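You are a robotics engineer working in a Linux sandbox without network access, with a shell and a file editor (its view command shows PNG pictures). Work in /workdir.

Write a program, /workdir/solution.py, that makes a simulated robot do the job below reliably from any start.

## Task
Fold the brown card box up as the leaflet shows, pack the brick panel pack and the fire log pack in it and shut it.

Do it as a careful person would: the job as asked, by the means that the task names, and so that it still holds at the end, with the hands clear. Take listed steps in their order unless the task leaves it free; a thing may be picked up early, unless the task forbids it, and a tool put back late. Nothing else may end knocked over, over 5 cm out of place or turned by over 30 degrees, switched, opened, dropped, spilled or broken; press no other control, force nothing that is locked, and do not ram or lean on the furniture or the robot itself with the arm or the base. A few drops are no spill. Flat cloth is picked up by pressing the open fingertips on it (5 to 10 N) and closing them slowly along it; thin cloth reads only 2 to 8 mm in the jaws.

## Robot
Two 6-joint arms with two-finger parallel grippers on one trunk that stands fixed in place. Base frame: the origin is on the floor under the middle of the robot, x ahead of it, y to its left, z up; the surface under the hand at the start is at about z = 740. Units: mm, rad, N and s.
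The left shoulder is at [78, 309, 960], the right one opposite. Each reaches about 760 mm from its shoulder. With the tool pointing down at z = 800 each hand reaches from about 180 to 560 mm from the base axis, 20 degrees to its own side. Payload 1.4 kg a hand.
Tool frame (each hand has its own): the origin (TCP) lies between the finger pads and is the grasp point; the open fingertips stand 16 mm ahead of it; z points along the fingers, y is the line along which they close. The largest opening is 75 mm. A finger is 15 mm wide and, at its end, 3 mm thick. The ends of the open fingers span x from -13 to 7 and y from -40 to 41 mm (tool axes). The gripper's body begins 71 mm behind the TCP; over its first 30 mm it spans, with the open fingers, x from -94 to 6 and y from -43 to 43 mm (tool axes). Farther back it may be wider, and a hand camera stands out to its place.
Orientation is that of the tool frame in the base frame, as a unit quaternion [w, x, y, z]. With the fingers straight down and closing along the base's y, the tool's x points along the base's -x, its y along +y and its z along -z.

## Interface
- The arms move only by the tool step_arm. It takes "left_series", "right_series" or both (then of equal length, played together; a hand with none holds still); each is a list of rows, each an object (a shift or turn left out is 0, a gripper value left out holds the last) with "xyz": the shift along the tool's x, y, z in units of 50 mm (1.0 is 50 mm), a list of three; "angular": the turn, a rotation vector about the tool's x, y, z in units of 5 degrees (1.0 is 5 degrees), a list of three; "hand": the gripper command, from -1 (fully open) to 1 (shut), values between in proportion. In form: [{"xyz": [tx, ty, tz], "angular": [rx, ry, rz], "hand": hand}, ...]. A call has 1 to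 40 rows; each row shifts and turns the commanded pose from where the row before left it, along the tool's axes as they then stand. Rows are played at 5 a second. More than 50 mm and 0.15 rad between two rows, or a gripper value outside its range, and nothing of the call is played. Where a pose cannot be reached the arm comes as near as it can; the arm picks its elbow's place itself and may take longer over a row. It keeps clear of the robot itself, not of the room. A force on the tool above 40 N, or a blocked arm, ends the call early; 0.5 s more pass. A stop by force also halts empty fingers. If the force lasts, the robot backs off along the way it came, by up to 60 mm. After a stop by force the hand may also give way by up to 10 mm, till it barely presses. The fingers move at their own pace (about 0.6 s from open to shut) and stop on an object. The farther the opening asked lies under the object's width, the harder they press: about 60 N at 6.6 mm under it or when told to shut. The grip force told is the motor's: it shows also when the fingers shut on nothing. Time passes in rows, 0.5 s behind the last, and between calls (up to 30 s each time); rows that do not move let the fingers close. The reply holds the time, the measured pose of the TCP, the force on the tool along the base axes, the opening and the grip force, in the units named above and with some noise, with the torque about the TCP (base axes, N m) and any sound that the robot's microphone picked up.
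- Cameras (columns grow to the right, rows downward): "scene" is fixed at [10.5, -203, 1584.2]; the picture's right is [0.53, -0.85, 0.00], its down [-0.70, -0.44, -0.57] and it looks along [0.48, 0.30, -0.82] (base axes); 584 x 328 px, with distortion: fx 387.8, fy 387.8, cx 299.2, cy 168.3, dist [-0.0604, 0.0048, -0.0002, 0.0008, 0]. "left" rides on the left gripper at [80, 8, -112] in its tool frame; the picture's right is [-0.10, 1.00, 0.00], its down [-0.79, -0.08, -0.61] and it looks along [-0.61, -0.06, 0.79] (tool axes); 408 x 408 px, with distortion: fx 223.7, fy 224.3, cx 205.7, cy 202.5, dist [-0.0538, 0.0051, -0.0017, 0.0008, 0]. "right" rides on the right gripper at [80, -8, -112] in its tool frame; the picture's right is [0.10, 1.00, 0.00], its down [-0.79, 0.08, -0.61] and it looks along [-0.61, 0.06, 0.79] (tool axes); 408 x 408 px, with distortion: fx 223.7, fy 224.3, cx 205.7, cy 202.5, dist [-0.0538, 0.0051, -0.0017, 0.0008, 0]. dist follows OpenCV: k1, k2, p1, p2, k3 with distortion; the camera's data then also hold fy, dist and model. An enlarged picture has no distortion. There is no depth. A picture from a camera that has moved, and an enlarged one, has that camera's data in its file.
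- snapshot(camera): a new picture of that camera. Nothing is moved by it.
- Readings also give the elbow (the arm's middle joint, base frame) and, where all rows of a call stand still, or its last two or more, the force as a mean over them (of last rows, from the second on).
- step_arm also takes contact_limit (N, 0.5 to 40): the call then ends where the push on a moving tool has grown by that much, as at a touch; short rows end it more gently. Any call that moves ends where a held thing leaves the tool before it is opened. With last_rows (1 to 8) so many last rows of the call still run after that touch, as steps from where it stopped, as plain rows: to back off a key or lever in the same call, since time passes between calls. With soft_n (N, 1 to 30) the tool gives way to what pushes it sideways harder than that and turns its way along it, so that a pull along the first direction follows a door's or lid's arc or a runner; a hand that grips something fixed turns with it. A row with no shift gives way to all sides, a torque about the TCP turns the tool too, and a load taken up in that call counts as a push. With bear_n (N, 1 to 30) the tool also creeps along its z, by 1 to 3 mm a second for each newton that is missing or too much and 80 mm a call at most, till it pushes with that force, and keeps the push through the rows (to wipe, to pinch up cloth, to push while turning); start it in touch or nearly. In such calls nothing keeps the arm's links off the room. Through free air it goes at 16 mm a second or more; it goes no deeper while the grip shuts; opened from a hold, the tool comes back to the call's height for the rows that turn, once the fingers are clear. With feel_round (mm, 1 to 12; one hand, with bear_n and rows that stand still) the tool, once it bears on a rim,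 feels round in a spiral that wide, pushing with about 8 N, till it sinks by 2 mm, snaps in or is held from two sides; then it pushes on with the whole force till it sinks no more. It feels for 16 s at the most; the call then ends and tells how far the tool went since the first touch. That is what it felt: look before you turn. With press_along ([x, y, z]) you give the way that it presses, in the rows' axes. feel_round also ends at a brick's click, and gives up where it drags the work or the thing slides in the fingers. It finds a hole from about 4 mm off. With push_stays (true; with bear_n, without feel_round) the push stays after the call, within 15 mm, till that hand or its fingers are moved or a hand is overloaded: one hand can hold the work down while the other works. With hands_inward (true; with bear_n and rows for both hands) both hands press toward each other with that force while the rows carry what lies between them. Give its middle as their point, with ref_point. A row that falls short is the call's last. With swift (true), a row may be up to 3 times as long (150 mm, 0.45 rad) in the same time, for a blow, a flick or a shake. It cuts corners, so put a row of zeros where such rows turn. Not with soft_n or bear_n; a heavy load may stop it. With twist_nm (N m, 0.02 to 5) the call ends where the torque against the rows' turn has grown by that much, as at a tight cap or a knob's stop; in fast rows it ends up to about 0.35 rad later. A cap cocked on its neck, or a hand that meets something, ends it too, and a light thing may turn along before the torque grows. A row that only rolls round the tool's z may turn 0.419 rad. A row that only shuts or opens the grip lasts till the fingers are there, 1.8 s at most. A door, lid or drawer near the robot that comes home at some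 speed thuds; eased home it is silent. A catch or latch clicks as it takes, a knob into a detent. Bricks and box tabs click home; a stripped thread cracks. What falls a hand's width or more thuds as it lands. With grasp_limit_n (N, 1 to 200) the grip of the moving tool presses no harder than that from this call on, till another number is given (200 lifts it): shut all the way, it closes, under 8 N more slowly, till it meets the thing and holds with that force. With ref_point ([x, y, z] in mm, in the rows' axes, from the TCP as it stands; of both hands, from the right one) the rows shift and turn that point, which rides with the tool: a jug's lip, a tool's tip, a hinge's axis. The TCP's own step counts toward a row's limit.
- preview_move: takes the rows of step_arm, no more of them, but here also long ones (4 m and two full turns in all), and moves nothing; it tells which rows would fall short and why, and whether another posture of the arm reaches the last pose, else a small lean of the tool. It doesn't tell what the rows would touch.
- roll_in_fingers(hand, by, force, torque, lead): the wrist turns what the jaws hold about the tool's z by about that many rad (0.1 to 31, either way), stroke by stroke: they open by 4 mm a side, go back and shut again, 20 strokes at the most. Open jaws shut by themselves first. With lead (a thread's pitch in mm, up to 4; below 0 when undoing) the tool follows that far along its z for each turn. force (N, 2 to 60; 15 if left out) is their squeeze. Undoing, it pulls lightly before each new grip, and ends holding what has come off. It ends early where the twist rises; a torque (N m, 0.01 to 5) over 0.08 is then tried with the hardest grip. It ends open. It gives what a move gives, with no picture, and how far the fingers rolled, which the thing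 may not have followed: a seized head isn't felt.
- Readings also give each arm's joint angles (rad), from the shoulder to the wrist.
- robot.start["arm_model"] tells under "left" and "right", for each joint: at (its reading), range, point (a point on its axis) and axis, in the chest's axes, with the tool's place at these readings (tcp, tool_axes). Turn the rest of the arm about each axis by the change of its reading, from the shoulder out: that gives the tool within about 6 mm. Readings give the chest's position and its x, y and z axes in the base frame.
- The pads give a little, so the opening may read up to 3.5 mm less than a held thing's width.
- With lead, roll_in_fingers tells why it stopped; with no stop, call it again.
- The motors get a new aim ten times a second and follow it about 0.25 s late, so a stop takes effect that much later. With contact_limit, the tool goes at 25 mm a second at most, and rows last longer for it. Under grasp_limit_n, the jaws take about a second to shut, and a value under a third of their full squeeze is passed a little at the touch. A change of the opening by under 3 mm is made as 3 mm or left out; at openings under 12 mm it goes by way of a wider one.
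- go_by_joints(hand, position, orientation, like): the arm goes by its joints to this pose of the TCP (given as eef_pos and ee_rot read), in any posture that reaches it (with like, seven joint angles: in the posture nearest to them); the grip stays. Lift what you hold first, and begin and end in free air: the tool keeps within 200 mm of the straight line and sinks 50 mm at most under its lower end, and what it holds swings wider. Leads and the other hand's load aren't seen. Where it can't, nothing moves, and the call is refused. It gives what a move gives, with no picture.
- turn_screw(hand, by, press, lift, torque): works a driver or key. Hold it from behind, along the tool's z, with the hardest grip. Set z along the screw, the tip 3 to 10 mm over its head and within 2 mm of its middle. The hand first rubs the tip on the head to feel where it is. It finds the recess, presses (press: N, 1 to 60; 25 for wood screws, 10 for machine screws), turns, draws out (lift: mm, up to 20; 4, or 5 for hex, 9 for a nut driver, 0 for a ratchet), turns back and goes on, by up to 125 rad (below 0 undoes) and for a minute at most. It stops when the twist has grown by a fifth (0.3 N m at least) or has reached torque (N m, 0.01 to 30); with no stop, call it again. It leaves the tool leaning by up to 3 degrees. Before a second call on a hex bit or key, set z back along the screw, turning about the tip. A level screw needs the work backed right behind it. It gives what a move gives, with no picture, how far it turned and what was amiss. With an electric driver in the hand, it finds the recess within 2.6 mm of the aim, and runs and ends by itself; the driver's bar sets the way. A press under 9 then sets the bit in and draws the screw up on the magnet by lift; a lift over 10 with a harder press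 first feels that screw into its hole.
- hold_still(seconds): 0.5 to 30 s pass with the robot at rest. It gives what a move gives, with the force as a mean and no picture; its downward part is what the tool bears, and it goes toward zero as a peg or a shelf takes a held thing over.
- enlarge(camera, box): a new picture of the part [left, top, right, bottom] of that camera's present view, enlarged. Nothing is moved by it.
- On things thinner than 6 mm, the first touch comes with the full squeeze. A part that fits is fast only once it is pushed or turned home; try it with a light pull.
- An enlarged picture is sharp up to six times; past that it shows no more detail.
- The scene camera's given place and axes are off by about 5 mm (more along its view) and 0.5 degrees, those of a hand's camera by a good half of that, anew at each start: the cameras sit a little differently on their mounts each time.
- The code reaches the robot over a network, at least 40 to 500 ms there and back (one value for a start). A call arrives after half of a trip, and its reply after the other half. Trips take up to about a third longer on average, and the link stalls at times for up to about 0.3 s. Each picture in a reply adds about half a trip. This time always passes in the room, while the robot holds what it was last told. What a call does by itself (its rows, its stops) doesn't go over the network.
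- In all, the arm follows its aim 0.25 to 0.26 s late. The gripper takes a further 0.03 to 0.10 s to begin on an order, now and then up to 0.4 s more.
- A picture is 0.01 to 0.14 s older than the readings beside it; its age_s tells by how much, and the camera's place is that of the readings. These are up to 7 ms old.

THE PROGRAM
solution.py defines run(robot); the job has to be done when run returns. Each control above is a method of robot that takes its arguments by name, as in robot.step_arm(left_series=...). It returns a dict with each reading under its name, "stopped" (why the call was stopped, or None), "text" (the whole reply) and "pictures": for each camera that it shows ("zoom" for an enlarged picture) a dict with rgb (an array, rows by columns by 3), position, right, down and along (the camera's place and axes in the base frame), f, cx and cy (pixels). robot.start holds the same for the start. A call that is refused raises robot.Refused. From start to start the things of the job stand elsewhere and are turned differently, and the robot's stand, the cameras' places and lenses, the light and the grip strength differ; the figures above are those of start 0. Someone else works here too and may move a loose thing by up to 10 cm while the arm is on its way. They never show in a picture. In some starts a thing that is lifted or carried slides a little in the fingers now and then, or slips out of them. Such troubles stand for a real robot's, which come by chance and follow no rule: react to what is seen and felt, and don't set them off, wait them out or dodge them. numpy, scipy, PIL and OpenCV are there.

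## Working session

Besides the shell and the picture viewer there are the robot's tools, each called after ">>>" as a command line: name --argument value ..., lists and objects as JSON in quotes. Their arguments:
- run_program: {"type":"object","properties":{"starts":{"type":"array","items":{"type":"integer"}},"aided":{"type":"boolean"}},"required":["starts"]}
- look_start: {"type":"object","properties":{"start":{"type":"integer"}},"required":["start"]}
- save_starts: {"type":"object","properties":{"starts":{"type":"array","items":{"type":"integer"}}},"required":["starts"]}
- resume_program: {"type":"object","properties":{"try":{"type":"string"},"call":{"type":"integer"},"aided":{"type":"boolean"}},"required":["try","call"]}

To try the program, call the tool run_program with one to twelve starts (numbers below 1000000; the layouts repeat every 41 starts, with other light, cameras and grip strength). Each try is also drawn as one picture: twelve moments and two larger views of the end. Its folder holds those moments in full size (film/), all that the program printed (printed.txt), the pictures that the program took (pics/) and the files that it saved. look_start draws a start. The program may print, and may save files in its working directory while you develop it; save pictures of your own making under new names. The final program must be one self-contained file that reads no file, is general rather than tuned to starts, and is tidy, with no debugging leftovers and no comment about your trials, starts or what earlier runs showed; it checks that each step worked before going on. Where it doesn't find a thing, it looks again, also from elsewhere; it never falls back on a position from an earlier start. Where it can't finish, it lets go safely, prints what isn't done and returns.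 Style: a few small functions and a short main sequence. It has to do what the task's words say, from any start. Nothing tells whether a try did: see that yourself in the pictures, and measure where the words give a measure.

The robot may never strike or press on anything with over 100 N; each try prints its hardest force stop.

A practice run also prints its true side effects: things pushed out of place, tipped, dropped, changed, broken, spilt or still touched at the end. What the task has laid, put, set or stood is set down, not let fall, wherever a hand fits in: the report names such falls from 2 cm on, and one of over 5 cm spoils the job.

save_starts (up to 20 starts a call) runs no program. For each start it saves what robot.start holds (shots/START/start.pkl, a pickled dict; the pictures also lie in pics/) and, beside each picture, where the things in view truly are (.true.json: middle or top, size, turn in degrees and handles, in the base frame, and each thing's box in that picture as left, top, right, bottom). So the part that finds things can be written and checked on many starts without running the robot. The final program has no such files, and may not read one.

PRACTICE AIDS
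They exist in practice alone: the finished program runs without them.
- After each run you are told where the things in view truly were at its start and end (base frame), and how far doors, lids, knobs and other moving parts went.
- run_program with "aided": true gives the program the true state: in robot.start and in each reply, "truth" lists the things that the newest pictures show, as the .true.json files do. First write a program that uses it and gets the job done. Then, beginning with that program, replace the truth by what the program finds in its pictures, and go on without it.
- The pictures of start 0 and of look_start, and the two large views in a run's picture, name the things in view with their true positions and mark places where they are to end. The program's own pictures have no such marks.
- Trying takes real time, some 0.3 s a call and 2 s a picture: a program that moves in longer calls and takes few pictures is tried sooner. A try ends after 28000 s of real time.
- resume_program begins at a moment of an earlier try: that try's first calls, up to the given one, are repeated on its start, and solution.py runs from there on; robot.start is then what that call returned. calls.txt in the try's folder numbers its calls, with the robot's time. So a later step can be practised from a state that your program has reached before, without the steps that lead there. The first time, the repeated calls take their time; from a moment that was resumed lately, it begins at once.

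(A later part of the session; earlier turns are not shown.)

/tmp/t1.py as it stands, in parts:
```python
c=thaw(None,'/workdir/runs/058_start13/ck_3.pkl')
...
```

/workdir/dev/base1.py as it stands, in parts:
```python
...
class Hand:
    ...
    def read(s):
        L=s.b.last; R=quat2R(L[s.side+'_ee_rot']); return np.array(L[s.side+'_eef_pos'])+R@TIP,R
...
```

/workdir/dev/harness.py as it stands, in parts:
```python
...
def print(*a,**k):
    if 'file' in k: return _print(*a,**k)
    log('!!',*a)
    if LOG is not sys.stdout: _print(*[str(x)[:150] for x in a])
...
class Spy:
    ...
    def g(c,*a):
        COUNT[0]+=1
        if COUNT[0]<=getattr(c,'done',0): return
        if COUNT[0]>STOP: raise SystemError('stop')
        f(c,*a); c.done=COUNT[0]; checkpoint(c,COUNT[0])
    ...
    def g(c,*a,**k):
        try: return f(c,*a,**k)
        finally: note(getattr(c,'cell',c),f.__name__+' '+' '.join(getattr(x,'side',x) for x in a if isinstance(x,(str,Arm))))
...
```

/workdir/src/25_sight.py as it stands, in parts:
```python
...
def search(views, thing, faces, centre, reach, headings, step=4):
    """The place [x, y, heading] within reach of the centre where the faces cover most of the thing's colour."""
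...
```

>>> run_program --starts '[1,6,14,19,2,4]' --aided true

```text
start 1: the program ran to its end; ended at 2139 s after 1125 calls; force stops 0; side effects: none; picture: runs/099_start1/film.png
truly, at the start (base frame, mm): brown card box middle [319.0, 97.0, 741.0], turned -76.0 degrees; brick panel pack middle [478.0, -90.0, 748.0], turned 90.0 degrees; brown card box inside top [321.0, 98.0, 743.0], turned -76.0 degrees; fire log pack middle [566.0, -95.0, 748.0], turned 38.0 degrees; brown card box left side middle [295.0, 197.0, 741.0], turned to -0.0 degrees (shut 90.0, open 0.0); brown card box left back ear middle [381.0, 218.0, 741.0], turned to 0.0 degrees (shut 90.0, open 0.0); brown card box back wall middle [406.0, 119.0, 741.0], turned to -0.0 degrees (shut 90.0, open 0.0); brown card box left front ear middle [207.0, 175.0, 741.0], turned to -0.0 degrees (shut 90.0, open 0.0); brown card box left lid wing middle [469.0, 228.0, 741.0], turned to 0.0 degrees (shut 90.0, open 0.0); stair tread middle [434.0, -642.0, 773.0], turned -94.0 degrees; brown card box lid middle [488.0, 139.0, 741.0], turned to -0.0 degrees (shut 90.0, open 0.0); brown card box front wall middle [232.0, 76.0, 741.0], turned to -0.0 degrees (shut 90.0, open 0.0); stair tread middle [433.0, -320.0, 773.0], turned 96.0 degrees; stair floor board middle [525.0, -480.0, 771.0], turned -90.0 degrees; stair tread middle [500.0, -638.0, 773.0], turned -85.0 degrees; brown card box wall top middle [204.0, 69.0, 741.0], turned to -0.0 degrees (shut 90.0, open 0.0)
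truly, at the end (base frame, mm): brass tie rod middle [457.0, -208.0, 836.0], turned 89.0 degrees; brown card box wall top middle [397.0, -35.0, 793.0], turned to 89.7 degrees (shut 90.0, open 0.0); brown card box front wall middle [397.0, -38.0, 767.0], turned to 89.4 degrees (shut 90.0, open 0.0); brown card box inner wall middle [397.0, -31.0, 767.0], turned to 89.5 degrees (shut 90.0, open 0.0); brown card box lid flap middle [397.0, -26.0, 766.0], turned to 84.7 degrees (shut 90.0, open 0.0); brown card box lid middle [394.0, 33.0, 789.0], turned to 95.0 degrees (shut 90.0, open 0.0); brown card box left lid wing middle [321.0, 28.0, 771.0], turned to 88.0 degrees (shut 90.0, open 0.0); brown card box left side middle [318.0, 23.0, 767.0], turned to 89.7 degrees (shut 90.0, open 0.0); brown card box back wall middle [391.0, 91.0, 767.0], turned to 87.9 degrees (shut 90.0, open 0.0); brown card box right side middle [471.0, 30.0, 767.0], turned to 89.7 degrees (shut 90.0, open 0.0); stair tread middle [433.0, -320.0, 773.0], turned 96.0 degrees; stair tread middle [553.0, -207.0, 773.0], turned 84.0 degrees; stair tread middle [496.0, -318.0, 773.0], turned 95.0 degrees; stair tread middle [561.0, -321.0, 773.0], turned 90.0 degrees
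truly, parts that move: brown card box left side turns from 90 (shut) to 0 (open) degrees: -0 at the start, -0 to 142.2 on the way, 89.7 at the end; brown card box left back ear turns from 90 (shut) to 0 (open) degrees: 0 at the start, -16.7 to 160.7 on the way, 89.7 at the end; brown card box back wall turns from 90 (shut) to 0 (open) degrees: -0 at the start, -1.7 to 90.7 on the way, 87.9 at the end; brown card box left front ear turns from 90 (shut) to 0 (open) degrees: -0 at the start, -16.7 to 150.1 on the way, 89.6 at the end; brown card box left lid wing turns from 90 (shut) to 0 (open) degrees: 0 at the start, 0 to 155.1 on the way, 88 at the end; brown card box lid turns from 90 (shut) to 0 (open) degrees: -0 at the start, -0.1 to 95 on the way, 95 at the end; brown card box front wall turns from 90 (shut) to 0 (open) degrees: -0 at the start, -0.1 to 90.9 on the way, 89.4 at the end; brown card box wall top turns from 90 (shut) to 0 (open) degrees: -0 at the start, -0 to 98.4 on the way, 89.7 at the end
the finger slipped off the left side
the finger slipped off the right wing
the finger slipped off the left wing
the finger slipped off the tuck

start 6: the program ran to its end; ended at 1165 s after 594 calls; force stops 0; side effects: none; picture: runs/099_start6/film.png
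truly, at the start (base frame, mm): brown card box middle [344.0, -49.0, 741.0], turned -55.0 degrees; brick panel pack middle [658.0, -84.0, 748.0], turned 74.0 degrees; brown card box inside top [346.0, -48.0, 743.0], turned -55.0 degrees; fire log pack middle [428.0, -237.0, 748.0], turned 141.0 degrees; brass tie rod middle [505.0, -309.0, 836.0], turned 90.0 degrees; brown card box right front ear middle [330.0, -184.0, 741.0], turned to -0.0 degrees (shut 90.0, open 0.0); brown card box inner wall middle [224.0, -134.0, 741.0], turned to -0.0 degrees (shut 90.0, open 0.0); brown card box wall top middle [248.0, -117.0, 741.0], turned to -0.0 degrees (shut 90.0, open 0.0); brown card box right side middle [403.0, -132.0, 741.0], turned to -0.0 degrees (shut 90.0, open 0.0); brown card box front wall middle [271.0, -101.0, 741.0], turned to -0.0 degrees (shut 90.0, open 0.0); brown card box right back ear middle [476.0, -80.0, 741.0], turned to 0.0 degrees (shut 90.0, open 0.0); brown card box left front ear middle [212.0, -18.0, 741.0], turned to -0.0 degrees (shut 90.0, open 0.0); stair tread middle [482.0, -420.0, 773.0], turned 96.0 degrees; brown card box back wall middle [418.0, 3.0, 741.0], turned to -0.0 degrees (shut 90.0, open 0.0); brown card box left side middle [285.0, 35.0, 741.0], turned to -0.0 degrees (shut 90.0, open 0.0); stair tread middle [603.0, -307.0, 773.0], turned 84.0 degrees
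truly, at the end (base frame, mm): brown card box middle [388.0, 59.0, 742.0], turned -89.0 degrees; brick panel pack middle [314.0, -380.0, 748.0], turned 33.0 degrees; brown card box inside top [390.0, 59.0, 743.0], turned -89.0 degrees; fire log pack middle [324.0, -480.0, 748.0], turned 97.0 degrees; brass tie rod middle [505.0, -309.0, 836.0], turned 90.0 degrees; brown card box left front ear middle [296.0, 159.0, 742.0], turned to 0.0 degrees (shut 90.0, open 0.0); brown card box left side middle [386.0, 161.0, 742.0], turned to 1.0 degrees (shut 90.0, open 0.0); brown card box right front ear middle [300.0, -39.0, 758.0], turned to 0.0 degrees (shut 90.0, open 0.0); brown card box front wall middle [298.0, 57.0, 742.0], turned to 0.0 degrees (shut 90.0, open 0.0); brown card box wall top middle [269.0, 56.0, 742.0], turned to -0.0 degrees (shut 90.0, open 0.0); brown card box right side middle [390.0, -37.0, 758.0], turned to 40.6 degrees (shut 90.0, open 0.0); brown card box inner wall middle [241.0, 56.0, 742.0], turned to -0.0 degrees (shut 90.0, open 0.0); brown card box left back ear middle [475.0, 162.0, 742.0], turned to 0.0 degrees (shut 90.0, open 0.0); brown card box right back ear middle [479.0, -35.0, 758.0], turned to 0.2 degrees (shut 90.0, open 0.0); brown card box back wall middle [478.0, 60.0, 742.0], turned to -0.0 degrees (shut 90.0, open 0.0); brown card box left lid wing middle [563.0, 153.0, 742.0], turned to 0.7 degrees (shut 90.0, open 0.0)
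truly, parts that move: brown card box right front ear turns from 90 (shut) to 0 (open) degrees: -0 at the start, -0 to -0 on the way, 0 at the end; brown card box inner wall turns from 90 (shut) to 0 (open) degrees: -0 at the start, -0 to -0 on the way, -0 at the end; brown card box wall top turns from 90 (shut) to 0 (open) degrees: -0 at the start, -0 to -0 on the way, -0 at the end; brown card box right side turns from 90 (shut) to 0 (open) degrees: -0 at the start, -0 to 79.8 on the way, 40.6 at the end; brown card box front wall turns from 90 (shut) to 0 (open) degrees: -0 at the start, -0 to 0.1 on the way, 0 at the end; brown card box right back ear turns from 90 (shut) to 0 (open) degrees: 0 at the start, 0 to 0.2 on the way, 0.2 at the end; brown card box left front ear turns from 90 (shut) to 0 (open) degrees: -0 at the start, -0 to 0.1 on the way, 0 at the end; brown card box back wall turns from 90 (shut) to 0 (open) degrees: -0 at the start, -0 to 0.4 on the way, -0 at the end
the finger slipped off the right side
the finger slipped off the right side
the finger slipped off the right side
the finger slipped off the right side
the finger slipped off the right side
the finger slipped off the right side

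start 14: the program ran to its end; ended at 1970 s after 1027 calls; force stops 0; side effects: none; picture: runs/099_start14/film.png
truly, at the start (base frame, mm): brown card box middle [404.0, 96.0, 741.0], turned -101.0 degrees; brick panel pack middle [444.0, -140.0, 748.0], turned 90.0 degrees; brown card box inside top [405.0, 96.0, 743.0], turned -101.0 degrees; fire log pack middle [669.0, -101.0, 748.0], turned -167.0 degrees; brown card box front wall middle [315.0, 113.0, 741.0], turned to -0.0 degrees (shut 90.0, open 0.0); brown card box wall top middle [287.0, 119.0, 741.0], turned to -0.0 degrees (shut 90.0, open 0.0); brown card box inner wall middle [259.0, 124.0, 741.0], turned to -0.0 degrees (shut 90.0, open 0.0); brown card box right front ear middle [296.0, 13.0, 741.0], turned to -0.0 degrees (shut 90.0, open 0.0); brown card box left front ear middle [335.0, 213.0, 741.0], turned to -0.0 degrees (shut 90.0, open 0.0); brown card box right side middle [384.0, -4.0, 741.0], turned to -0.0 degrees (shut 90.0, open 0.0); brown card box left side middle [423.0, 196.0, 741.0], turned to -0.0 degrees (shut 90.0, open 0.0); brown card box back wall middle [492.0, 79.0, 741.0], turned to -0.0 degrees (shut 90.0, open 0.0); brown card box right back ear middle [472.0, -21.0, 741.0], turned to 0.0 degrees (shut 90.0, open 0.0); brass tie rod middle [555.0, -258.0, 836.0], turned 90.0 degrees; brown card box left back ear middle [511.0, 179.0, 741.0], turned to 0.0 degrees (shut 90.0, open 0.0); brown card box lid middle [575.0, 62.0, 741.0], turned to -0.0 degrees (shut 90.0, open 0.0)
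truly, at the end (base frame, mm): brown card box wall top middle [372.0, -82.0, 793.0], turned to 90.2 degrees (shut 90.0, open 0.0); brown card box front wall middle [372.0, -85.0, 767.0], turned to 89.4 degrees (shut 90.0, open 0.0); brown card box inner wall middle [372.0, -78.0, 767.0], turned to 89.0 degrees (shut 90.0, open 0.0); brown card box lid flap middle [372.0, -73.0, 766.0], turned to 84.7 degrees (shut 90.0, open 0.0); brown card box lid middle [372.0, -14.0, 790.0], turned to 95.0 degrees (shut 90.0, open 0.0); brown card box left lid wing middle [300.0, -16.0, 771.0], turned to 88.4 degrees (shut 90.0, open 0.0); brown card box left side middle [296.0, -21.0, 767.0], turned to 89.7 degrees (shut 90.0, open 0.0); brass tie rod middle [555.0, -258.0, 836.0], turned 90.0 degrees; brown card box back wall middle [372.0, 44.0, 767.0], turned to 87.7 degrees (shut 90.0, open 0.0); brown card box right side middle [449.0, -21.0, 767.0], turned to 89.7 degrees (shut 90.0, open 0.0); stair tread middle [533.0, -370.0, 773.0], turned 96.0 degrees
truly, parts that move: brown card box front wall turns from 90 (shut) to 0 (open) degrees: -0 at the start, -0.1 to 90.8 on the way, 89.4 at the end; brown card box wall top turns from 90 (shut) to 0 (open) degrees: -0 at the start, -0 to 98.5 on the way, 90.2 at the end; brown card box inner wall turns from 90 (shut) to 0 (open) degrees: -0 at the start, -0 to 106.8 on the way, 89 at the end; brown card box right front ear turns from 90 (shut) to 0 (open) degrees: -0 at the start, -20.8 to 150.2 on the way, 89.6 at the end; brown card box left front ear turns from 90 (shut) to 0 (open) degrees: -0 at the start, -18.5 to 149.5 on the way, 89.6 at the end; brown card box right side turns from 90 (shut) to 0 (open) degrees: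 -0 at the start, -0 to 143.7 on the way, 89.7 at the end; brown card box left side turns from 90 (shut) to 0 (open) degrees: -0 at the start, -0 to 142.9 on the way, 89.7 at the end; brown card box back wall turns from 90 (shut) to 0 (open) degrees: -0 at the start, -1.9 to 90.7 on the way, 87.7 at the end
the finger slipped off the right wing
the finger slipped off the left wing
the finger slipped off the tuck

start 19: the program ran to its end; ended at 2307 s after 1201 calls; force stops 0; side effects: none; picture: runs/099_start19/film.png
truly, at the start (base frame, mm): brown card box middle [335.0, 110.0, 741.0], turned -80.0 degrees; brick panel pack middle [530.0, -39.0, 748.0], turned -95.0 degrees; brown card box inside top [337.0, 110.0, 743.0], turned -80.0 degrees; fire log pack middle [410.0, -112.0, 748.0], turned 57.0 degrees; brown card box left side middle [318.0, 211.0, 741.0], turned to -0.0 degrees (shut 90.0, open 0.0); brown card box left back ear middle [406.0, 225.0, 741.0], turned to 0.0 degrees (shut 90.0, open 0.0); brown card box back wall middle [424.0, 125.0, 741.0], turned to -0.0 degrees (shut 90.0, open 0.0); brown card box left front ear middle [229.0, 195.0, 741.0], turned to -0.0 degrees (shut 90.0, open 0.0); brown card box front wall middle [247.0, 95.0, 741.0], turned to -0.0 degrees (shut 90.0, open 0.0); stair tread middle [433.0, -643.0, 773.0], turned -94.0 degrees; brown card box left lid wing middle [495.0, 229.0, 741.0], turned to 0.0 degrees (shut 90.0, open 0.0); brown card box lid middle [507.0, 139.0, 741.0], turned to -0.0 degrees (shut 90.0, open 0.0); brown card box wall top middle [218.0, 90.0, 741.0], turned to -0.0 degrees (shut 90.0, open 0.0); brown card box right side middle [352.0, 9.0, 741.0], turned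 to -0.0 degrees (shut 90.0, open 0.0); brown card box right back ear middle [440.0, 24.0, 741.0], turned to 0.0 degrees (shut 90.0, open 0.0); stair floor board middle [525.0, -480.0, 771.0], turned -90.0 degrees
truly, at the end (base frame, mm): brown card box middle [367.0, 19.0, 741.0], turned 0.0 degrees; brick panel pack middle [338.0, 25.0, 751.0], turned -91.0 degrees; brown card box inside top [367.0, 21.0, 743.0], turned 0.0 degrees; fire log pack middle [397.0, 25.0, 751.0], turned 91.0 degrees; brown card box lid flap middle [369.0, 161.0, 908.0], turned to 29.6 degrees (shut 90.0, open 0.0); brown card box left lid wing middle [297.0, 125.0, 843.0], turned to 91.2 degrees (shut 90.0, open 0.0); brown card box lid middle [368.0, 141.0, 833.0], turned to 20.3 degrees (shut 90.0, open 0.0); brass tie rod middle [453.0, -212.0, 836.0], turned 96.0 degrees; brown card box right lid wing middle [444.0, 124.0, 843.0], turned to 80.1 degrees (shut 90.0, open 0.0); brown card box wall top middle [367.0, -42.0, 793.0], turned to 90.4 degrees (shut 90.0, open 0.0); brown card box front wall middle [367.0, -45.0, 767.0], turned to 89.4 degrees (shut 90.0, open 0.0); brown card box inner wall middle [367.0, -38.0, 767.0], turned to 88.8 degrees (shut 90.0, open 0.0); brown card box left side middle [291.0, 19.0, 767.0], turned to 89.3 degrees (shut 90.0, open 0.0); brown card box left back ear middle [320.0, 78.0, 767.0], turned to 94.4 degrees (shut 90.0, open 0.0); brown card box back wall middle [368.0, 101.0, 760.0], turned to 46.8 degrees (shut 90.0, open 0.0); brown card box right back ear middle [416.0, 76.0, 767.0], turned to 96.8 degrees (shut 90.0, open 0.0)
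truly, parts that move: brown card box left side turns from 90 (shut) to 0 (open) degrees: -0 at the start, -0 to 143.2 on the way, 89.3 at the end; brown card box left back ear turns from 90 (shut) to 0 (open) degrees: 0 at the start, -19.3 to 158.6 on the way, 94.4 at the end; brown card box back wall turns from 90 (shut) to 0 (open) degrees: -0 at the start, -1 to 91 on the way, 46.8 at the end; brown card box left front ear turns from 90 (shut) to 0 (open) degrees: -0 at the start, -19.4 to 149.9 on the way, 89.6 at the end; brown card box front wall turns from 90 (shut) to 0 (open) degrees: -0 at the start, -0 to 90.8 on the way, 89.4 at the end; brown card box left lid wing turns from 90 (shut) to 0 (open) degrees: 0 at the start, 0 to 154 on the way, 91.2 at the end; brown card box lid turns from 90 (shut) to 0 (open) degrees: -0 at the start, -0 to 40.4 on the way, 20.3 at the end; brown card box wall top turns from 90 (shut) to 0 (open) degrees: -0 at the start, -0 to 98.5 on the way, 90.4 at the end
a move was stopped: stopped in row 2 (right hand): the arm was blocked; the commanded pose is now the measured one
the finger slipped off the right wing
the finger slipped off the left wing
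the finger slipped off the tuck

start 2: the program ran to its end; ended at 1983 s after 1003 calls; force stops 0; side effects: none; picture: runs/099_start2/film.png
truly, at the start (base frame, mm): brown card box middle [410.0, 29.0, 741.0], turned -57.0 degrees; brick panel pack middle [583.0, -103.0, 748.0], turned -12.0 degrees; brown card box inside top [411.0, 30.0, 743.0], turned -57.0 degrees; fire log pack middle [537.0, -213.0, 748.0], turned -56.0 degrees; brown card box left side middle [354.0, 114.0, 741.0], turned to -0.0 degrees (shut 90.0, open 0.0); brown card box left front ear middle [279.0, 65.0, 741.0], turned to -0.0 degrees (shut 90.0, open 0.0); brown card box left back ear middle [428.0, 163.0, 741.0], turned to 0.0 degrees (shut 90.0, open 0.0); brown card box front wall middle [335.0, -20.0, 741.0], turned to -0.0 degrees (shut 90.0, open 0.0); brown card box wall top middle [311.0, -36.0, 741.0], turned to -0.0 degrees (shut 90.0, open 0.0); brown card box back wall middle [485.0, 78.0, 741.0], turned to -0.0 degrees (shut 90.0, open 0.0); brown card box inner wall middle [287.0, -52.0, 741.0], turned to -0.0 degrees (shut 90.0, open 0.0); brown card box left lid wing middle [508.0, 202.0, 741.0], turned to 0.0 degrees (shut 90.0, open 0.0); brown card box right side middle [466.0, -56.0, 741.0], turned to -0.0 degrees (shut 90.0, open 0.0); brown card box lid middle [555.0, 125.0, 741.0], turned to -0.0 degrees (shut 90.0, open 0.0); brown card box right front ear middle [391.0, -106.0, 741.0], turned to -0.0 degrees (shut 90.0, open 0.0); stair tread middle [532.0, -470.0, 773.0], turned 96.0 degrees
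truly, at the end (base frame, mm): brown card box inside top [374.0, -69.0, 743.0], turned 0.0 degrees; brown card box wall top middle [374.0, -132.0, 792.0], turned to 92.2 degrees (shut 90.0, open 0.0); brown card box front wall middle [374.0, -135.0, 767.0], turned to 89.4 degrees (shut 90.0, open 0.0); brown card box lid middle [374.0, -64.0, 789.0], turned to 95.5 degrees (shut 90.0, open 0.0); brown card box inner wall middle [374.0, -128.0, 767.0], turned to 87.0 degrees (shut 90.0, open 0.0); brown card box lid flap middle [374.0, -124.0, 765.0], turned to 84.2 degrees (shut 90.0, open 0.0); brown card box left lid wing middle [302.0, -66.0, 770.0], turned to 88.3 degrees (shut 90.0, open 0.0); brown card box left side middle [298.0, -71.0, 767.0], turned to 89.8 degrees (shut 90.0, open 0.0); brown card box right side middle [451.0, -71.0, 767.0], turned to 89.8 degrees (shut 90.0, open 0.0); brown card box back wall middle [375.0, -6.0, 767.0], turned to 87.7 degrees (shut 90.0, open 0.0); brass tie rod middle [555.0, -359.0, 836.0], turned 90.0 degrees
truly, parts that move: brown card box left side turns from 90 (shut) to 0 (open) degrees: -0 at the start, -0 to 142 on the way, 89.8 at the end; brown card box left front ear turns from 90 (shut) to 0 (open) degrees: -0 at the start, -15.9 to 150.1 on the way, 89.6 at the end; brown card box left back ear turns from 90 (shut) to 0 (open) degrees: 0 at the start, -15.9 to 160.7 on the way, 89.5 at the end; brown card box front wall turns from 90 (shut) to 0 (open) degrees: -0 at the start, -0.1 to 90.6 on the way, 89.4 at the end; brown card box wall top turns from 90 (shut) to 0 (open) degrees: -0 at the start, -0 to 98.3 on the way, 92.2 at the end; brown card box back wall turns from 90 (shut) to 0 (open) degrees: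 -0 at the start, -1.5 to 90.7 on the way, 87.7 at the end; brown card box inner wall turns from 90 (shut) to 0 (open) degrees: -0 at the start, -0 to 110.1 on the way, 87 at the end; brown card box left lid wing turns from 90 (shut) to 0 (open) degrees: 0 at the start, 0 to 150 on the way, 88.3 at the end
the finger slipped off the right wing

start 4: the program ran to its end; ended at 1987 s after 1041 calls; force stops 0; side effects: none; picture: runs/099_start4/film.png
truly, at the start (base frame, mm): brown card box middle [333.0, 20.0, 741.0], turned -105.0 degrees; brick panel pack middle [416.0, -205.0, 748.0], turned -81.0 degrees; brown card box inside top [335.0, 19.0, 743.0], turned -105.0 degrees; fire log pack middle [683.0, -135.0, 748.0], turned -118.0 degrees; brass tie rod middle [505.0, -259.0, 836.0], turned 90.0 degrees; brown card box left side middle [359.0, 118.0, 741.0], turned to -0.0 degrees (shut 90.0, open 0.0); brown card box left front ear middle [272.0, 141.0, 741.0], turned to -0.0 degrees (shut 90.0, open 0.0); brown card box front wall middle [246.0, 43.0, 741.0], turned to -0.0 degrees (shut 90.0, open 0.0); brown card box wall top middle [218.0, 50.0, 741.0], turned to -0.0 degrees (shut 90.0, open 0.0); brown card box right back ear middle [393.0, -102.0, 741.0], turned to 0.0 degrees (shut 90.0, open 0.0); brown card box left back ear middle [446.0, 95.0, 741.0], turned to 0.0 degrees (shut 90.0, open 0.0); brown card box inner wall middle [191.0, 58.0, 741.0], turned to -0.0 degrees (shut 90.0, open 0.0); brown card box right lid wing middle [481.0, -114.0, 741.0], turned to 0.0 degrees (shut 90.0, open 0.0); brown card box back wall middle [420.0, -3.0, 741.0], turned to -0.0 degrees (shut 90.0, open 0.0); brown card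 box right side middle [307.0, -79.0, 741.0], turned to -0.0 degrees (shut 90.0, open 0.0); brown card box right front ear middle [220.0, -56.0, 741.0], turned to -0.0 degrees (shut 90.0, open 0.0)
truly, at the end (base frame, mm): brown card box wall top middle [368.0, -86.0, 793.0], turned to 90.5 degrees (shut 90.0, open 0.0); brass tie rod middle [505.0, -259.0, 836.0], turned 90.0 degrees; brown card box front wall middle [368.0, -89.0, 767.0], turned to 89.4 degrees (shut 90.0, open 0.0); brown card box inner wall middle [368.0, -82.0, 767.0], turned to 88.7 degrees (shut 90.0, open 0.0); brown card box lid flap middle [367.0, -78.0, 765.0], turned to 84.4 degrees (shut 90.0, open 0.0); brown card box lid middle [367.0, -18.0, 789.0], turned to 95.3 degrees (shut 90.0, open 0.0); brown card box left lid wing middle [295.0, -20.0, 770.0], turned to 89.7 degrees (shut 90.0, open 0.0); brown card box left side middle [291.0, -25.0, 767.0], turned to 89.8 degrees (shut 90.0, open 0.0); brown card box back wall middle [367.0, 40.0, 767.0], turned to 87.7 degrees (shut 90.0, open 0.0); brown card box right side middle [444.0, -25.0, 767.0], turned to 89.8 degrees (shut 90.0, open 0.0); stair tread middle [482.0, -370.0, 773.0], turned 96.0 degrees; stair tread middle [603.0, -257.0, 773.0], turned 84.0 degrees; stair tread middle [546.0, -368.0, 773.0], turned 95.0 degrees
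truly, parts that move: brown card box left side turns from 90 (shut) to 0 (open) degrees: -0 at the start, -0 to 143.2 on the way, 89.8 at the end; brown card box left front ear turns from 90 (shut) to 0 (open) degrees: -0 at the start, -19.5 to 149.9 on the way, 89.6 at the end; brown card box front wall turns from 90 (shut) to 0 (open) degrees: -0 at the start, -0.1 to 90.8 on the way, 89.4 at the end; brown card box wall top turns from 90 (shut) to 0 (open) degrees: -0 at the start, -0 to 98.5 on the way, 90.5 at the end; brown card box right back ear turns from 90 (shut) to 0 (open) degrees: 0 at the start, -19.5 to 157 on the way, 89.5 at the end; brown card box left back ear turns from 90 (shut) to 0 (open) degrees: 0 at the start, -19.5 to 159.7 on the way, 89.5 at the end; brown card box inner wall turns from 90 (shut) to 0 (open) degrees: -0 at the start, -0 to 105.8 on the way, 88.7 at the end; brown card box right lid wing turns from 90 (shut) to 0 (open) degrees: 0 at the start, 0 to 159 on the way, 88 at the end
the finger slipped off the right side
the finger slipped off the left side
the finger slipped off the right wing
the finger slipped off the left wing
the finger slipped off the tuck
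```

```bash
cd /workdir && cat > dev/lifts3.py <<'E'
import sys,re,glob
for d in sorted(sum([glob.glob(f'runs/{p}*') for p in sys.argv[1:]],[])):
    print(d); cur=[]
    for l in open(d+'/moves.txt').read().split('\n'):
        w=l.split()
        if len(w)>2 and w[2].startswith(('lift<fold','touch_edge<lift<fold')):
            m=re.search(r' ([LR])\[([^\]]*)\] e\[([^\]]*)\]',l); cur.append((w[2],m.group(1),list(map(float,m.group(2).split())),list(map(float,m.group(3).split())),l))
        elif cur:
            k=cur[-1][0]; key='tuck' if 'tuck' in k else cur[0][1]+('W' if 'wing' in k else 'S'); ax,s=(0,-1) if key=='tuck' else (1,1 if key[0]=='R' else -1)
            v0=cur[0][2][ax]-cur[0][3][ax]+7*s; g=lambda l:(re.findall(rf' {key}=(-?\d+)',l)+['0'])[0]
            print('  ',key.ljust(4),' '.join(f"({(c[2][ax]-v0)*s:.0f},{c[2][2]-cur[0][2][2]:.0f})={g(c[4])}" for c in cur[3:]))
            cur=[]
E
python3 dev/lifts3.py 099 | cut -c1-200
```

```text
runs/099_start1
   RS   (5,0)=0 (6,3)=0 (6,4)=0 (6,5)=1 (6,7)=3 (7,10)=6 (7,11)=8 (8,14)=11 (8,15)=12 (9,18)=15 (9,21)=20 (-5,35)=5
   RS   (5,0)=5 (5,3)=5 (7,13)=16 (8,16)=20 (9,18)=22 (11,22)=27 (12,24)=30 (16,31)=38 (25,37)=54 (10,50)=31
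   LS   (6,1)=0 (6,2)=0 (12,9)=7 (12,11)=9 (13,14)=11 (13,15)=13 (71,37)=0
   LS   (4,1)=0 (6,2)=0 (6,7)=5 (6,10)=8 (6,12)=11 (8,14)=14 (8,17)=16 (11,24)=24 (-3,37)=6
   LS   (5,2)=6 (6,3)=6 (8,14)=19 (10,18)=24 (12,22)=29 (14,25)=33 (17,29)=39 (19,32)=44 (21,34)=47 (39,40)=71 (21,55)=36
   RW   (7,-0)=0 (6,4)=0 (7,7)=4 (7,7)=4 (8,15)=15 (8,15)=15 (8,16)=17 (10,20)=22 (-5,30)=5
   RW   (5,1)=5 (5,4)=5 (6,11)=14 (7,16)=21 (10,22)=30 (10,21)=32 (16,30)=46 (49,36)=100
   LW   (5,1)=0 (5,2)=0 (6,5)=3 (6,6)=4 (7,8)=7 (7,10)=9 (7,11)=11 (8,13)=13 (9,15)=16 (10,19)=22 (-10,31)=10
   LW   (6,0)=9 (6,2)=9 (10,15)=27 (12,18)=32 (13,21)=37 (16,24)=42 (20,28)=51 (36,33)=75
   tuck (3,-0)=0 (3,1)=0 (3,8)=9 (4,10)=12 (5,12)=15 (6,14)=18 (8,19)=25 (-11,34)=7
   tuck (2,-0)=7 (3,2)=7 (5,12)=21 (7,17)=28 (10,22)=36 (14,28)=45 (27,30)=68 (36,32)=79
runs/099_start14
   RS   (5,0)=0 (5,2)=0 (11,13)=11 (12,13)=11 (12,14)=12 (12,14)=13 (13,17)=15 (15,22)=22 (0,39)=4
   RS   (9,1)=4 (10,2)=4 (12,15)=18 (14,21)=25 (16,24)=29 (21,32)=40 (27,38)=50 (11,52)=22
   LS   (4,1)=0 (5,2)=0 (6,6)=3 (6,8)=7 (7,10)=8 (7,12)=11 (9,16)=15 (10,18)=17 (10,20)=20 (13,25)=27 (-2,39)=8
   LS   (6,2)=6 (7,2)=7 (9,14)=20 (11,19)=26 (12,20)=28 (14,24)=32 (16,27)=37 (20,32)=44 (30,37)=58 (14,47)=28
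   RW   (6,-0)=0 (7,8)=7 (8,9)=8 (8,14)=16 (9,16)=20 (10,20)=25 (-5,35)=7
   RW   (6,2)=7 (6,5)=9 (11,20)=29 (15,28)=42 (38,28)=78
   LW   (5,-0)=1 (6,2)=1 (6,4)=2 (6,6)=6 (6,7)=8 (7,10)=12 (7,11)=12 (8,13)=16 (8,14)=17 (10,20)=25 (-3,31)=35
   LW   (19,2)=43 (38,6)=68 (40,10)=72
   tuck (3,0)=0 (3,1)=0 (4,9)=10 (4,10)=12 (5,12)=14 (6,15)=19 (7,19)=25 (-10,34)=7
   tuck (2,1)=7 (3,2)=8 (4,10)=19 (6,14)=25 (8,18)=30 (9,21)=36 (11,23)=39 (19,29)=55 (35,31)=79
runs/099_start19
   RS   (5,1)=0 (6,3)=0 (7,10)=8 (7,10)=9 (8,12)=12 (8,14)=14 (9,16)=16 (12,23)=23 (-5,38)=8
   RS   (6,2)=6 (7,2)=6 (10,16)=21 (12,20)=26 (14,24)=31 (16,28)=37 (22,34)=46 (40,43)=73 (22,57)=36
   LS   (4,-0)=0 (4,2)=0 (5,6)=5 (5,8)=7 (6,9)=8 (6,11)=10 (7,13)=13 (7,16)=16 (9,21)=22 (-4,35)=5
   LS   (5,0)=5 (5,2)=5 (7,11)=16 (8,16)=22 (9,21)=27 (12,24)=31 (14,28)=37 (18,32)=42 (21,34)=48 (40,41)=74 (22,55)=36
   RW   (4,-0)=0 (5,2)=0 (5,6)=6 (6,7)=6 (6,10)=10 (7,11)=11 (7,12)=14 (7,14)=15 (56,49)=9
   RW   (7,2)=8 (8,5)=11 (13,19)=30 (-4,36)=15
   RW   (6,2)=11 (7,3)=11 (16,25)=42 (42,35)=87
   LW   (6,-0)=0 (7,3)=0 (7,6)=4 (7,8)=6 (7,8)=7 (7,10)=10 (8,13)=12 (8,13)=13 (8,14)=15 (8,14)=15 (11,21)=24 (-6,32)=17
   LW   (6,1)=13 (7,4)=14 (13,20)=37 (18,25)=48 (33,30)=72
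   tuck (3,0)=0 (3,2)=0 (3,7)=6 (3,8)=8 (3,10)=10 (4,12)=14 (4,13)=15 (5,16)=19 (7,20)=24 (-11,31)=6
   tuck (2,0)=6 (2,2)=6 (3,9)=16 (4,12)=20 (5,15)=24 (6,18)=28 (8,22)=34 (10,24)=39 (12,26)=42 (35,31)=78
runs/099_start2
   RS   (4,0)=0 (5,3)=0 (5,8)=6 (5,10)=8 (6,11)=9 (6,13)=12 (6,14)=14 (7,17)=17 (9,22)=22 (-10,34)=5
   RS   (5,2)=5 (5,3)=5 (6,14)=18 (9,19)=23 (9,22)=27 (13,28)=36 (16,32)=42 (22,37)=51 (4,50)=22
   LS   (4,1)=0 (5,3)=0 (5,4)=0 (5,5)=1 (6,7)=3 (6,8)=5 (7,12)=10 (7,14)=11 (8,15)=12 (8,17)=15 (9,18)=16 (11,25)=24 (-6,35)=7
   LS   (5,1)=6 (6,4)=6 (7,11)=14 (8,15)=19 (9,18)=21 (10,19)=24 (11,22)=26 (14,26)=32 (16,30)=38 (19,34)=43 (25,38)=53 (10,51)=33
   RW   (5,0)=0 (7,3)=1 (7,4)=2 (8,5)=3 (8,6)=5 (9,8)=7 (9,9)=7 (10,10)=9 (11,13)=14 (11,14)=14 (11,16)=16 (13,20)=23 (-2,28)=18
   RW   (10,1)=13 (11,6)=18 (16,18)=35 (20,22)=42 (20,24)=46 (26,26)=54 (43,31)=80
   LW   (6,-0)=1 (6,4)=1 (6,9)=8 (7,10)=8 (7,10)=9 (7,11)=10 (8,12)=13 (8,16)=17 (9,16)=18 (9,18)=21 (-8,36)=8
   LW   (5,1)=8 (5,6)=11 (9,19)=28 (13,25)=38 (32,36)=73 (14,50)=38
   tuck (4,0)=0 (5,3)=0 (5,6)=3 (5,7)=5 (5,11)=10 (5,11)=10 (5,13)=12 (6,13)=14 (6,14)=14 (7,16)=18 (8,22)=26 (-6,34)=8
   tuck (4,1)=8 (4,3)=8 (6,12)=21 (8,18)=29 (12,24)=39 (15,28)=47 (32,33)=73 (16,48)=36
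runs/099_start4
   RS   (4,1)=0 (5,3)=0 (9,8)=6 (11,11)=9 (11,13)=11 (12,15)=13 (13,17)=16 (14,20)=20 (81,52)=4
   RS   (4,1)=4 (5,2)=4 (6,10)=13 (6,13)=17 (7,15)=19 (8,16)=21 (9,19)=24 (11,23)=30 (-6,37)=10
   RS   (4,1)=8 (4,2)=8 (7,15)=23 (10,22)=31 (14,26)=36 (17,30)=43 (24,35)=55 (35,39)=69 (16,52)=33
   LS   (4,1)=0 (4,2)=0 (4,5)=4 (4,8)=7 (5,10)=9 (5,12)=11 (6,15)=14 (7,18)=18 (9,24)=25 (-5,36)=7
   LS   (4,0)=6 (5,2)=6 (7,13)=20 (9,17)=25 (10,20)=28 (12,24)=33 (14,27)=38 (15,28)=39 (19,33)=46 (40,37)=74
   RW   (5,1)=0 (4,3)=0 (6,6)=4 (6,7)=5 (6,8)=8 (7,13)=13 (7,13)=13 (7,13)=13 (8,14)=14 (8,14)=15 (10,20)=22 (-6,29)=16
   RW   (6,0)=12 (7,3)=13 (16,24)=45 (42,38)=86
   LW   (5,0)=0 (5,2)=0 (6,5)=4 (6,7)=6 (6,8)=8 (7,9)=8 (8,10)=9 (8,13)=14 (10,17)=20 (12,20)=25 (-4,33)=7
   LW   (6,1)=7 (7,3)=7 (10,16)=25 (11,18)=28 (12,21)=32 (16,25)=40 (17,26)=44 (28,29)=63 (41,29)=80
   tuck (2,-0)=0 (3,1)=0 (3,9)=12 (4,11)=14 (4,14)=18 (6,18)=25 (-12,32)=7
   tuck (2,1)=7 (2,2)=7 (4,12)=23 (6,16)=29 (8,20)=35 (11,24)=40 (14,27)=47 (31,31)=74 (36,32)=80
runs/099_start6
   RS   (4,1)=0 (5,2)=0 (5,8)=8 (5,9)=8 (6,10)=10 (6,11)=10 (7,13)=12 (7,14)=14 (8,17)=17 (9,21)=22 (-6,33)=6
   RS   (5,1)=6 (6,1)=6 (7,11)=17 (8,14)=20 (10,18)=25 (11,21)=29 (14,27)=36 (19,32)=44 (29,37)=60 (43,40)=76
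   RS   (6,1)=12 (8,7)=18 (35,26)=64
   RS   (5,1)=12 (6,2)=12 (27,23)=56 (10,37)=37
   RS   (9,1)=24 (33,6)=57 (41,16)=68
   RS   (5,1)=12 (6,2)=13 (26,21)=52 (11,32)=42
   RS   (12,1)=30 (34,6)=58 (41,17)=68
   RS   (5,1)=13 (8,8)=20 (45,28)=80
   RS   (7,1)=12 (7,2)=13 (34,26)=62
```

```bash
cd /workdir && grep -n -A200 "checkpoint 14" runs/099_start19/log.txt | sed -E 's/ (front|inner|top|LFE|RFE|LS|RS|LBE|RBE)=-?[0-9]+//g' | cut -c1-170 | head -60
```

```text
249:== checkpoint 14 call 817 1576s
250-  #818 1580s travel<post<away L[-6.6 234.1 290.2] e[-2. 0.1 5.2] w74.9 stops so far: 1
251-  #819 1583s travel<go<shift R[-1.5 -83.8 89.9] e[-1.5 -0.3 -0.1] w60.1 stops so far: 1
252-  #820 1584s go<shift<attempt R[-2.9 -87. 29.] e[-2.9 -3.5 -1.] w60.1 stops so far: 1
253-  #821 1586s settle<go<shift R[-0.6 -84.3 29.] e[-0.6 -0.8 -1.] w60.1 stops so far: 1
254-  #822 1587s settle<go<shift R[-0.1 -83.7 29.4] e[-0.1 -0.2 -0.6] w60.1 stops so far: 1
255-  #823 1588s shift<attempt<bring R[1.1 -75.8 30.3] e[1.1 0.7 0.3] w36.0 stops so far: 1
256-  #824 1592s clasp<shift<attempt R[0.8 -75.5 30.6] e[0.8 1. 0.6] w2.4 stops so far: 1
257-  #825 1598s shift<attempt<bring R[141.8 -46.6 31.8] e[3. -1. 1.8] w2.4 stops so far: 1
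258-  #826 1600s settle<shift<attempt R[140.3 -45.9 30.8] e[1.5 -0.3 0.8] w2.4 stops so far: 1
259-  #827 1601s settle<shift<attempt R[139.4 -44.7 30.8] e[0.6 0.9 0.8] w2.4 stops so far: 1
260-  #828 1602s settle<shift<attempt R[140.7 -44.8 30.5] e[1.8 0.8 0.5] w2.4 stops so far: 1
261-  #829 1604s settle<shift<attempt R[138. -46.2 31.4] e[-0.8 -0.6 1.4] w2.4 stops so far: 1
262-  #830 1605s shift<attempt<bring R[-0.7 -74. 31.5] e[-0.7 2.4 1.5] w36.4 stops so far: 1
263-  #831 1607s rise<shift<attempt R[0.6 -76.7 95.3] e[0.6 -0.2 5.3] w36.4 stops so far: 1
264- > shift  #831 box(365,26;90) LW=92 RW=83
265-  #832 1609s travel<post<overview L[201.4 62.6 281.3] e[-0.6 0.6 -3.7] w74.9 stops so far: 1
266-  #833 1611s rise<post<overview R[-1.2 -75.7 97.3] e[-1.2 0.7 2.3] w36.4 stops so far: 1
267-  #834 1614s travel<post<overview R[-135.4 57.7 293.] e[2.6 -4.3 8.] w75.0 stops so far: 1
268-  #835 1616s wait<overview<look stops so far: 1
269-   box v37 0.89 d[ 2.  -3.5  0.8] tuck=5/0
270-  #838 1621s travel<go<hold R[150.6 2. 86.4] e[0.7 1.9 1.4] w0.0 stops so far: 1
271-  #839 1623s go<hold<fold_tuck R[150.3 2.3 11.] e[0.3 2.3 -0.2] w0.0 stops so far: 1
272-  #840 1624s settle<go<hold R[151.1 -0.6 9.3] e[1.1 -0.6 -1.9] w0.0 stops so far: 1
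273-  #841 1625s settle<go<hold R[151. -1.2 14.3] e[1.1 -1.2 3.] w0.0 stops so far: 1
274-  #842 1627s settle<go<hold R[149.3 -0.3 13.8] e[-0.7 -0.3 2.6] w0.0 stops so far: 1
275-  #843 1628s settle<go<hold R[149. 0. 12.6] e[-1. 0. 1.3] w0.0 stops so far: 1
276-  #844 1630s hold<fold_tuck<attempt R[139. 6.2 -9.9] e[-11. 6.2 -14.2] w0.0 stops so far: 1
277-  #845 1634s travel<go<touch_edge L[261.2 -3.8 83.] e[-1.4 2.4 -2.] w39.1 stops so far: 1
278-  #846 1636s go<touch_edge<lift L[261.4 -1.9 5.3] e[-1.2 4.3 -2.5] w39.1 stops so far: 1
279-  #847 1637s settle<go<touch_edge L[262.5 -9.3 11.3] e[-0. -3.1 3.4] w39.1 stops so far: 1
280-  #848 1638s settle<go<touch_edge L[262.5 -7.3 9.3] e[-0. -1. 1.4] w39.1 stops so far: 1
281-  #849 1640s settle<go<touch_edge L[262.5 -6.5 7.3] e[-0. -0.2 -0.6] w39.1 stops so far: 1
282-  #850 1641s touch_edge<lift<fold_flap L[263. -4.9 2.] e[0.4 1.3 -0.8] w39.1 stops so far: 1
283-  #851 1643s touch_edge<lift<fold_flap L[255.9 -6.2 2.4] e[0.3 -0. 0.4] w39.3 stops so far: 1
284-  #852 1645s touch_edge<lift<fold_flap L[254.8 -6.2 2.4] e[-0.8 0. 0.4] w39.8 stops so far: 1
285-  #853 1646s touch_edge<lift<fold_flap L[252.8 -5.7 2.2] e[-2.8 0.5 0.2] w40.0 stops so far: 1
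286-  #854 1648s lift<fold_flap<fold_tuck L[252.8 -6.6 3.8] e[-2.8 -0.3 1.8] w40.0 stops so far: 1
287-  #855 1649s lift<fold_flap<fold_tuck L[252.6 -7.1 9.] e[-2.5 -0.9 1.1] w40.0 stops so far: 1
288-  #856 1650s lift<fold_flap<fold_tuck L[252.3 -6.7 10.] e[-2.3 -0.5 -0.9] w40.0 stops so far: 1
289-  #857 1651s lift<fold_flap<fold_tuck L[252.3 -7.1 11.9] e[-2.1 -0.8 0.] w40.2 stops so far: 1
290-  #858 1652s lift<fold_flap<fold_tuck L[251.7 -6.7 14.2] e[-2.3 -0.4 0.5] w40.0 stops so far: 1
291-  #859 1654s lift<fold_flap<fold_tuck L[251.6 -6.5 15.2] e[-1.6 -0.3 -0.7] w40.0 stops so far: 1
292-  #860 1655s lift<fold_flap<fold_tuck L[250.5 -7.4 17.8] e[-2.4 -1.2 0.9] w40.0 stops so far: 1
293-  #861 1656s lift<fold_flap<fold_tuck L[248.8 -7.5 21.5] e[-3. -1.2 2.2] w40.0 stops so far: 1
294-  #862 1658s lift<fold_flap<fold_tuck L[267. -5.9 33.3] e[0.1 1.6 -0.2] w39.1 stops so far: 1
295- > lift tuck #862 box(365,26;90) LW=91 RW=83 tuck=6
296-  #863 1659s rise<go<touch_edge L[267.3 -6.9 85.6] e[0.5 0.6 0.6] w39.1 stops so far: 1
297-  #864 1661s travel<go<touch_edge L[263.7 -5.2 86.8] e[1.1 1.1 1.8] w39.1 stops so far: 1
298-  #865 1663s go<touch_edge<lift L[263.1 -3.3 7.3] e[0.5 2.9 -0.5] w39.1 stops so far: 1
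299-  #866 1664s settle<go<touch_edge L[263.1 -9.2 9.] e[0.5 -2.9 1.2] w39.1 stops so far: 1
300-  #867 1665s settle<go<touch_edge L[261.9 -6.3 9.1] e[-0.7 -0.1 1.2] w39.1 stops so far: 1
301-  #868 1667s settle<go<touch_edge L[262.6 -7.8 7.5] e[0. -1.6 -0.3] w39.1 stops so far: 1
302-  #869 1668s settle<go<touch_edge L[263.5 -7.2 6.7] e[1. -1. -1.2] w39.1 stops so far: 1
303-  #870 1670s touch_edge<lift<fold_flap L[263.8 -4.6 2.1] e[1.3 1.7 -0.8] w39.1 stops so far: 1
304-  #871 1672s touch_edge<lift<fold_flap L[255. -5.6 3.5] e[-0.5 0.7 1.4] w39.5 stops so far: 1
305-  #872 1673s touch_edge<lift<fold_flap L[254.3 -5.4 2.5] e[-1.3 0.8 0.5] w39.6 stops so far: 1
306-  #873 1674s touch_edge<lift<fold_flap L[253.7 -5.6 2.6] e[-1.8 0.6 0.5] w39.8 stops so far: 1
307-  #874 1676s lift<fold_flap<fold_tuck L[253.1 -6. 3.9] e[-2.5 0.2 1.8] w39.8 stops so far: 1
308-  #875 1678s lift<fold_flap<fold_tuck L[252.6 -6.4 11.] e[-2.5 -0.2 3.] w39.8 stops so far: 1
```

```bash
cd /workdir; ls; ls src; wc -l src/*; cat mk.sh; ls runs | tail -20
```

```text
__pycache__
dev
dry.sh
drys.sh
geo0.py
lg.sh
lgs.sh
lifts.sh
lk.sh
mk.sh
mv.sh
off.sh
pics
runs
shots
sl.sh
sm.sh
solution.py
src
src_old1
src_old2
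start0
xl.sh
xl2.sh
00_head.py
05_model.py
08_hand.py
10_arm.py
20_cell.py
25_sight.py
28_moves.py
30_calib.py
40_packs.py
50_fold.py
90_main.py
   57 src/00_head.py
   71 src/05_model.py
   31 src/08_hand.py
  227 src/10_arm.py
   71 src/20_cell.py
  206 src/25_sight.py
  127 src/28_moves.py
  126 src/30_calib.py
  191 src/40_packs.py
  366 src/50_fold.py
   83 src/90_main.py
 1556 total
#!/bin/bash
# mk.sh "box pack map" STOP [run-prefix checkpoint] ; EXTRA=file adds dev code
cd /workdir
CK=None
if [ -n "$3" ]; then D=$(ls -d /workdir/runs/$3 /workdir/runs/$3_* 2>/dev/null | head -1); CK="'$D/ck_$4.pkl'"; echo "$(basename $D) $(grep "checkpoint $4 " $D/log.txt)"; fi
{ cat src/*.py; echo; echo "CK=$CK; AID='$1'; STOP=${2:-99}; RETRY=${RETRY:-0}"; cat dev/harness.py $EXTRA; } > solution.py
python3 -m py_compile solution.py
090_start1
090_start18
090_start19
090_start2
090_start3
090_start6
091_start1
092_start1
093_start1
094_start1
095_start1
096_start1
097_start1
098_start1
099_start1
099_start14
099_start19
099_start2
099_start4
099_start6
```

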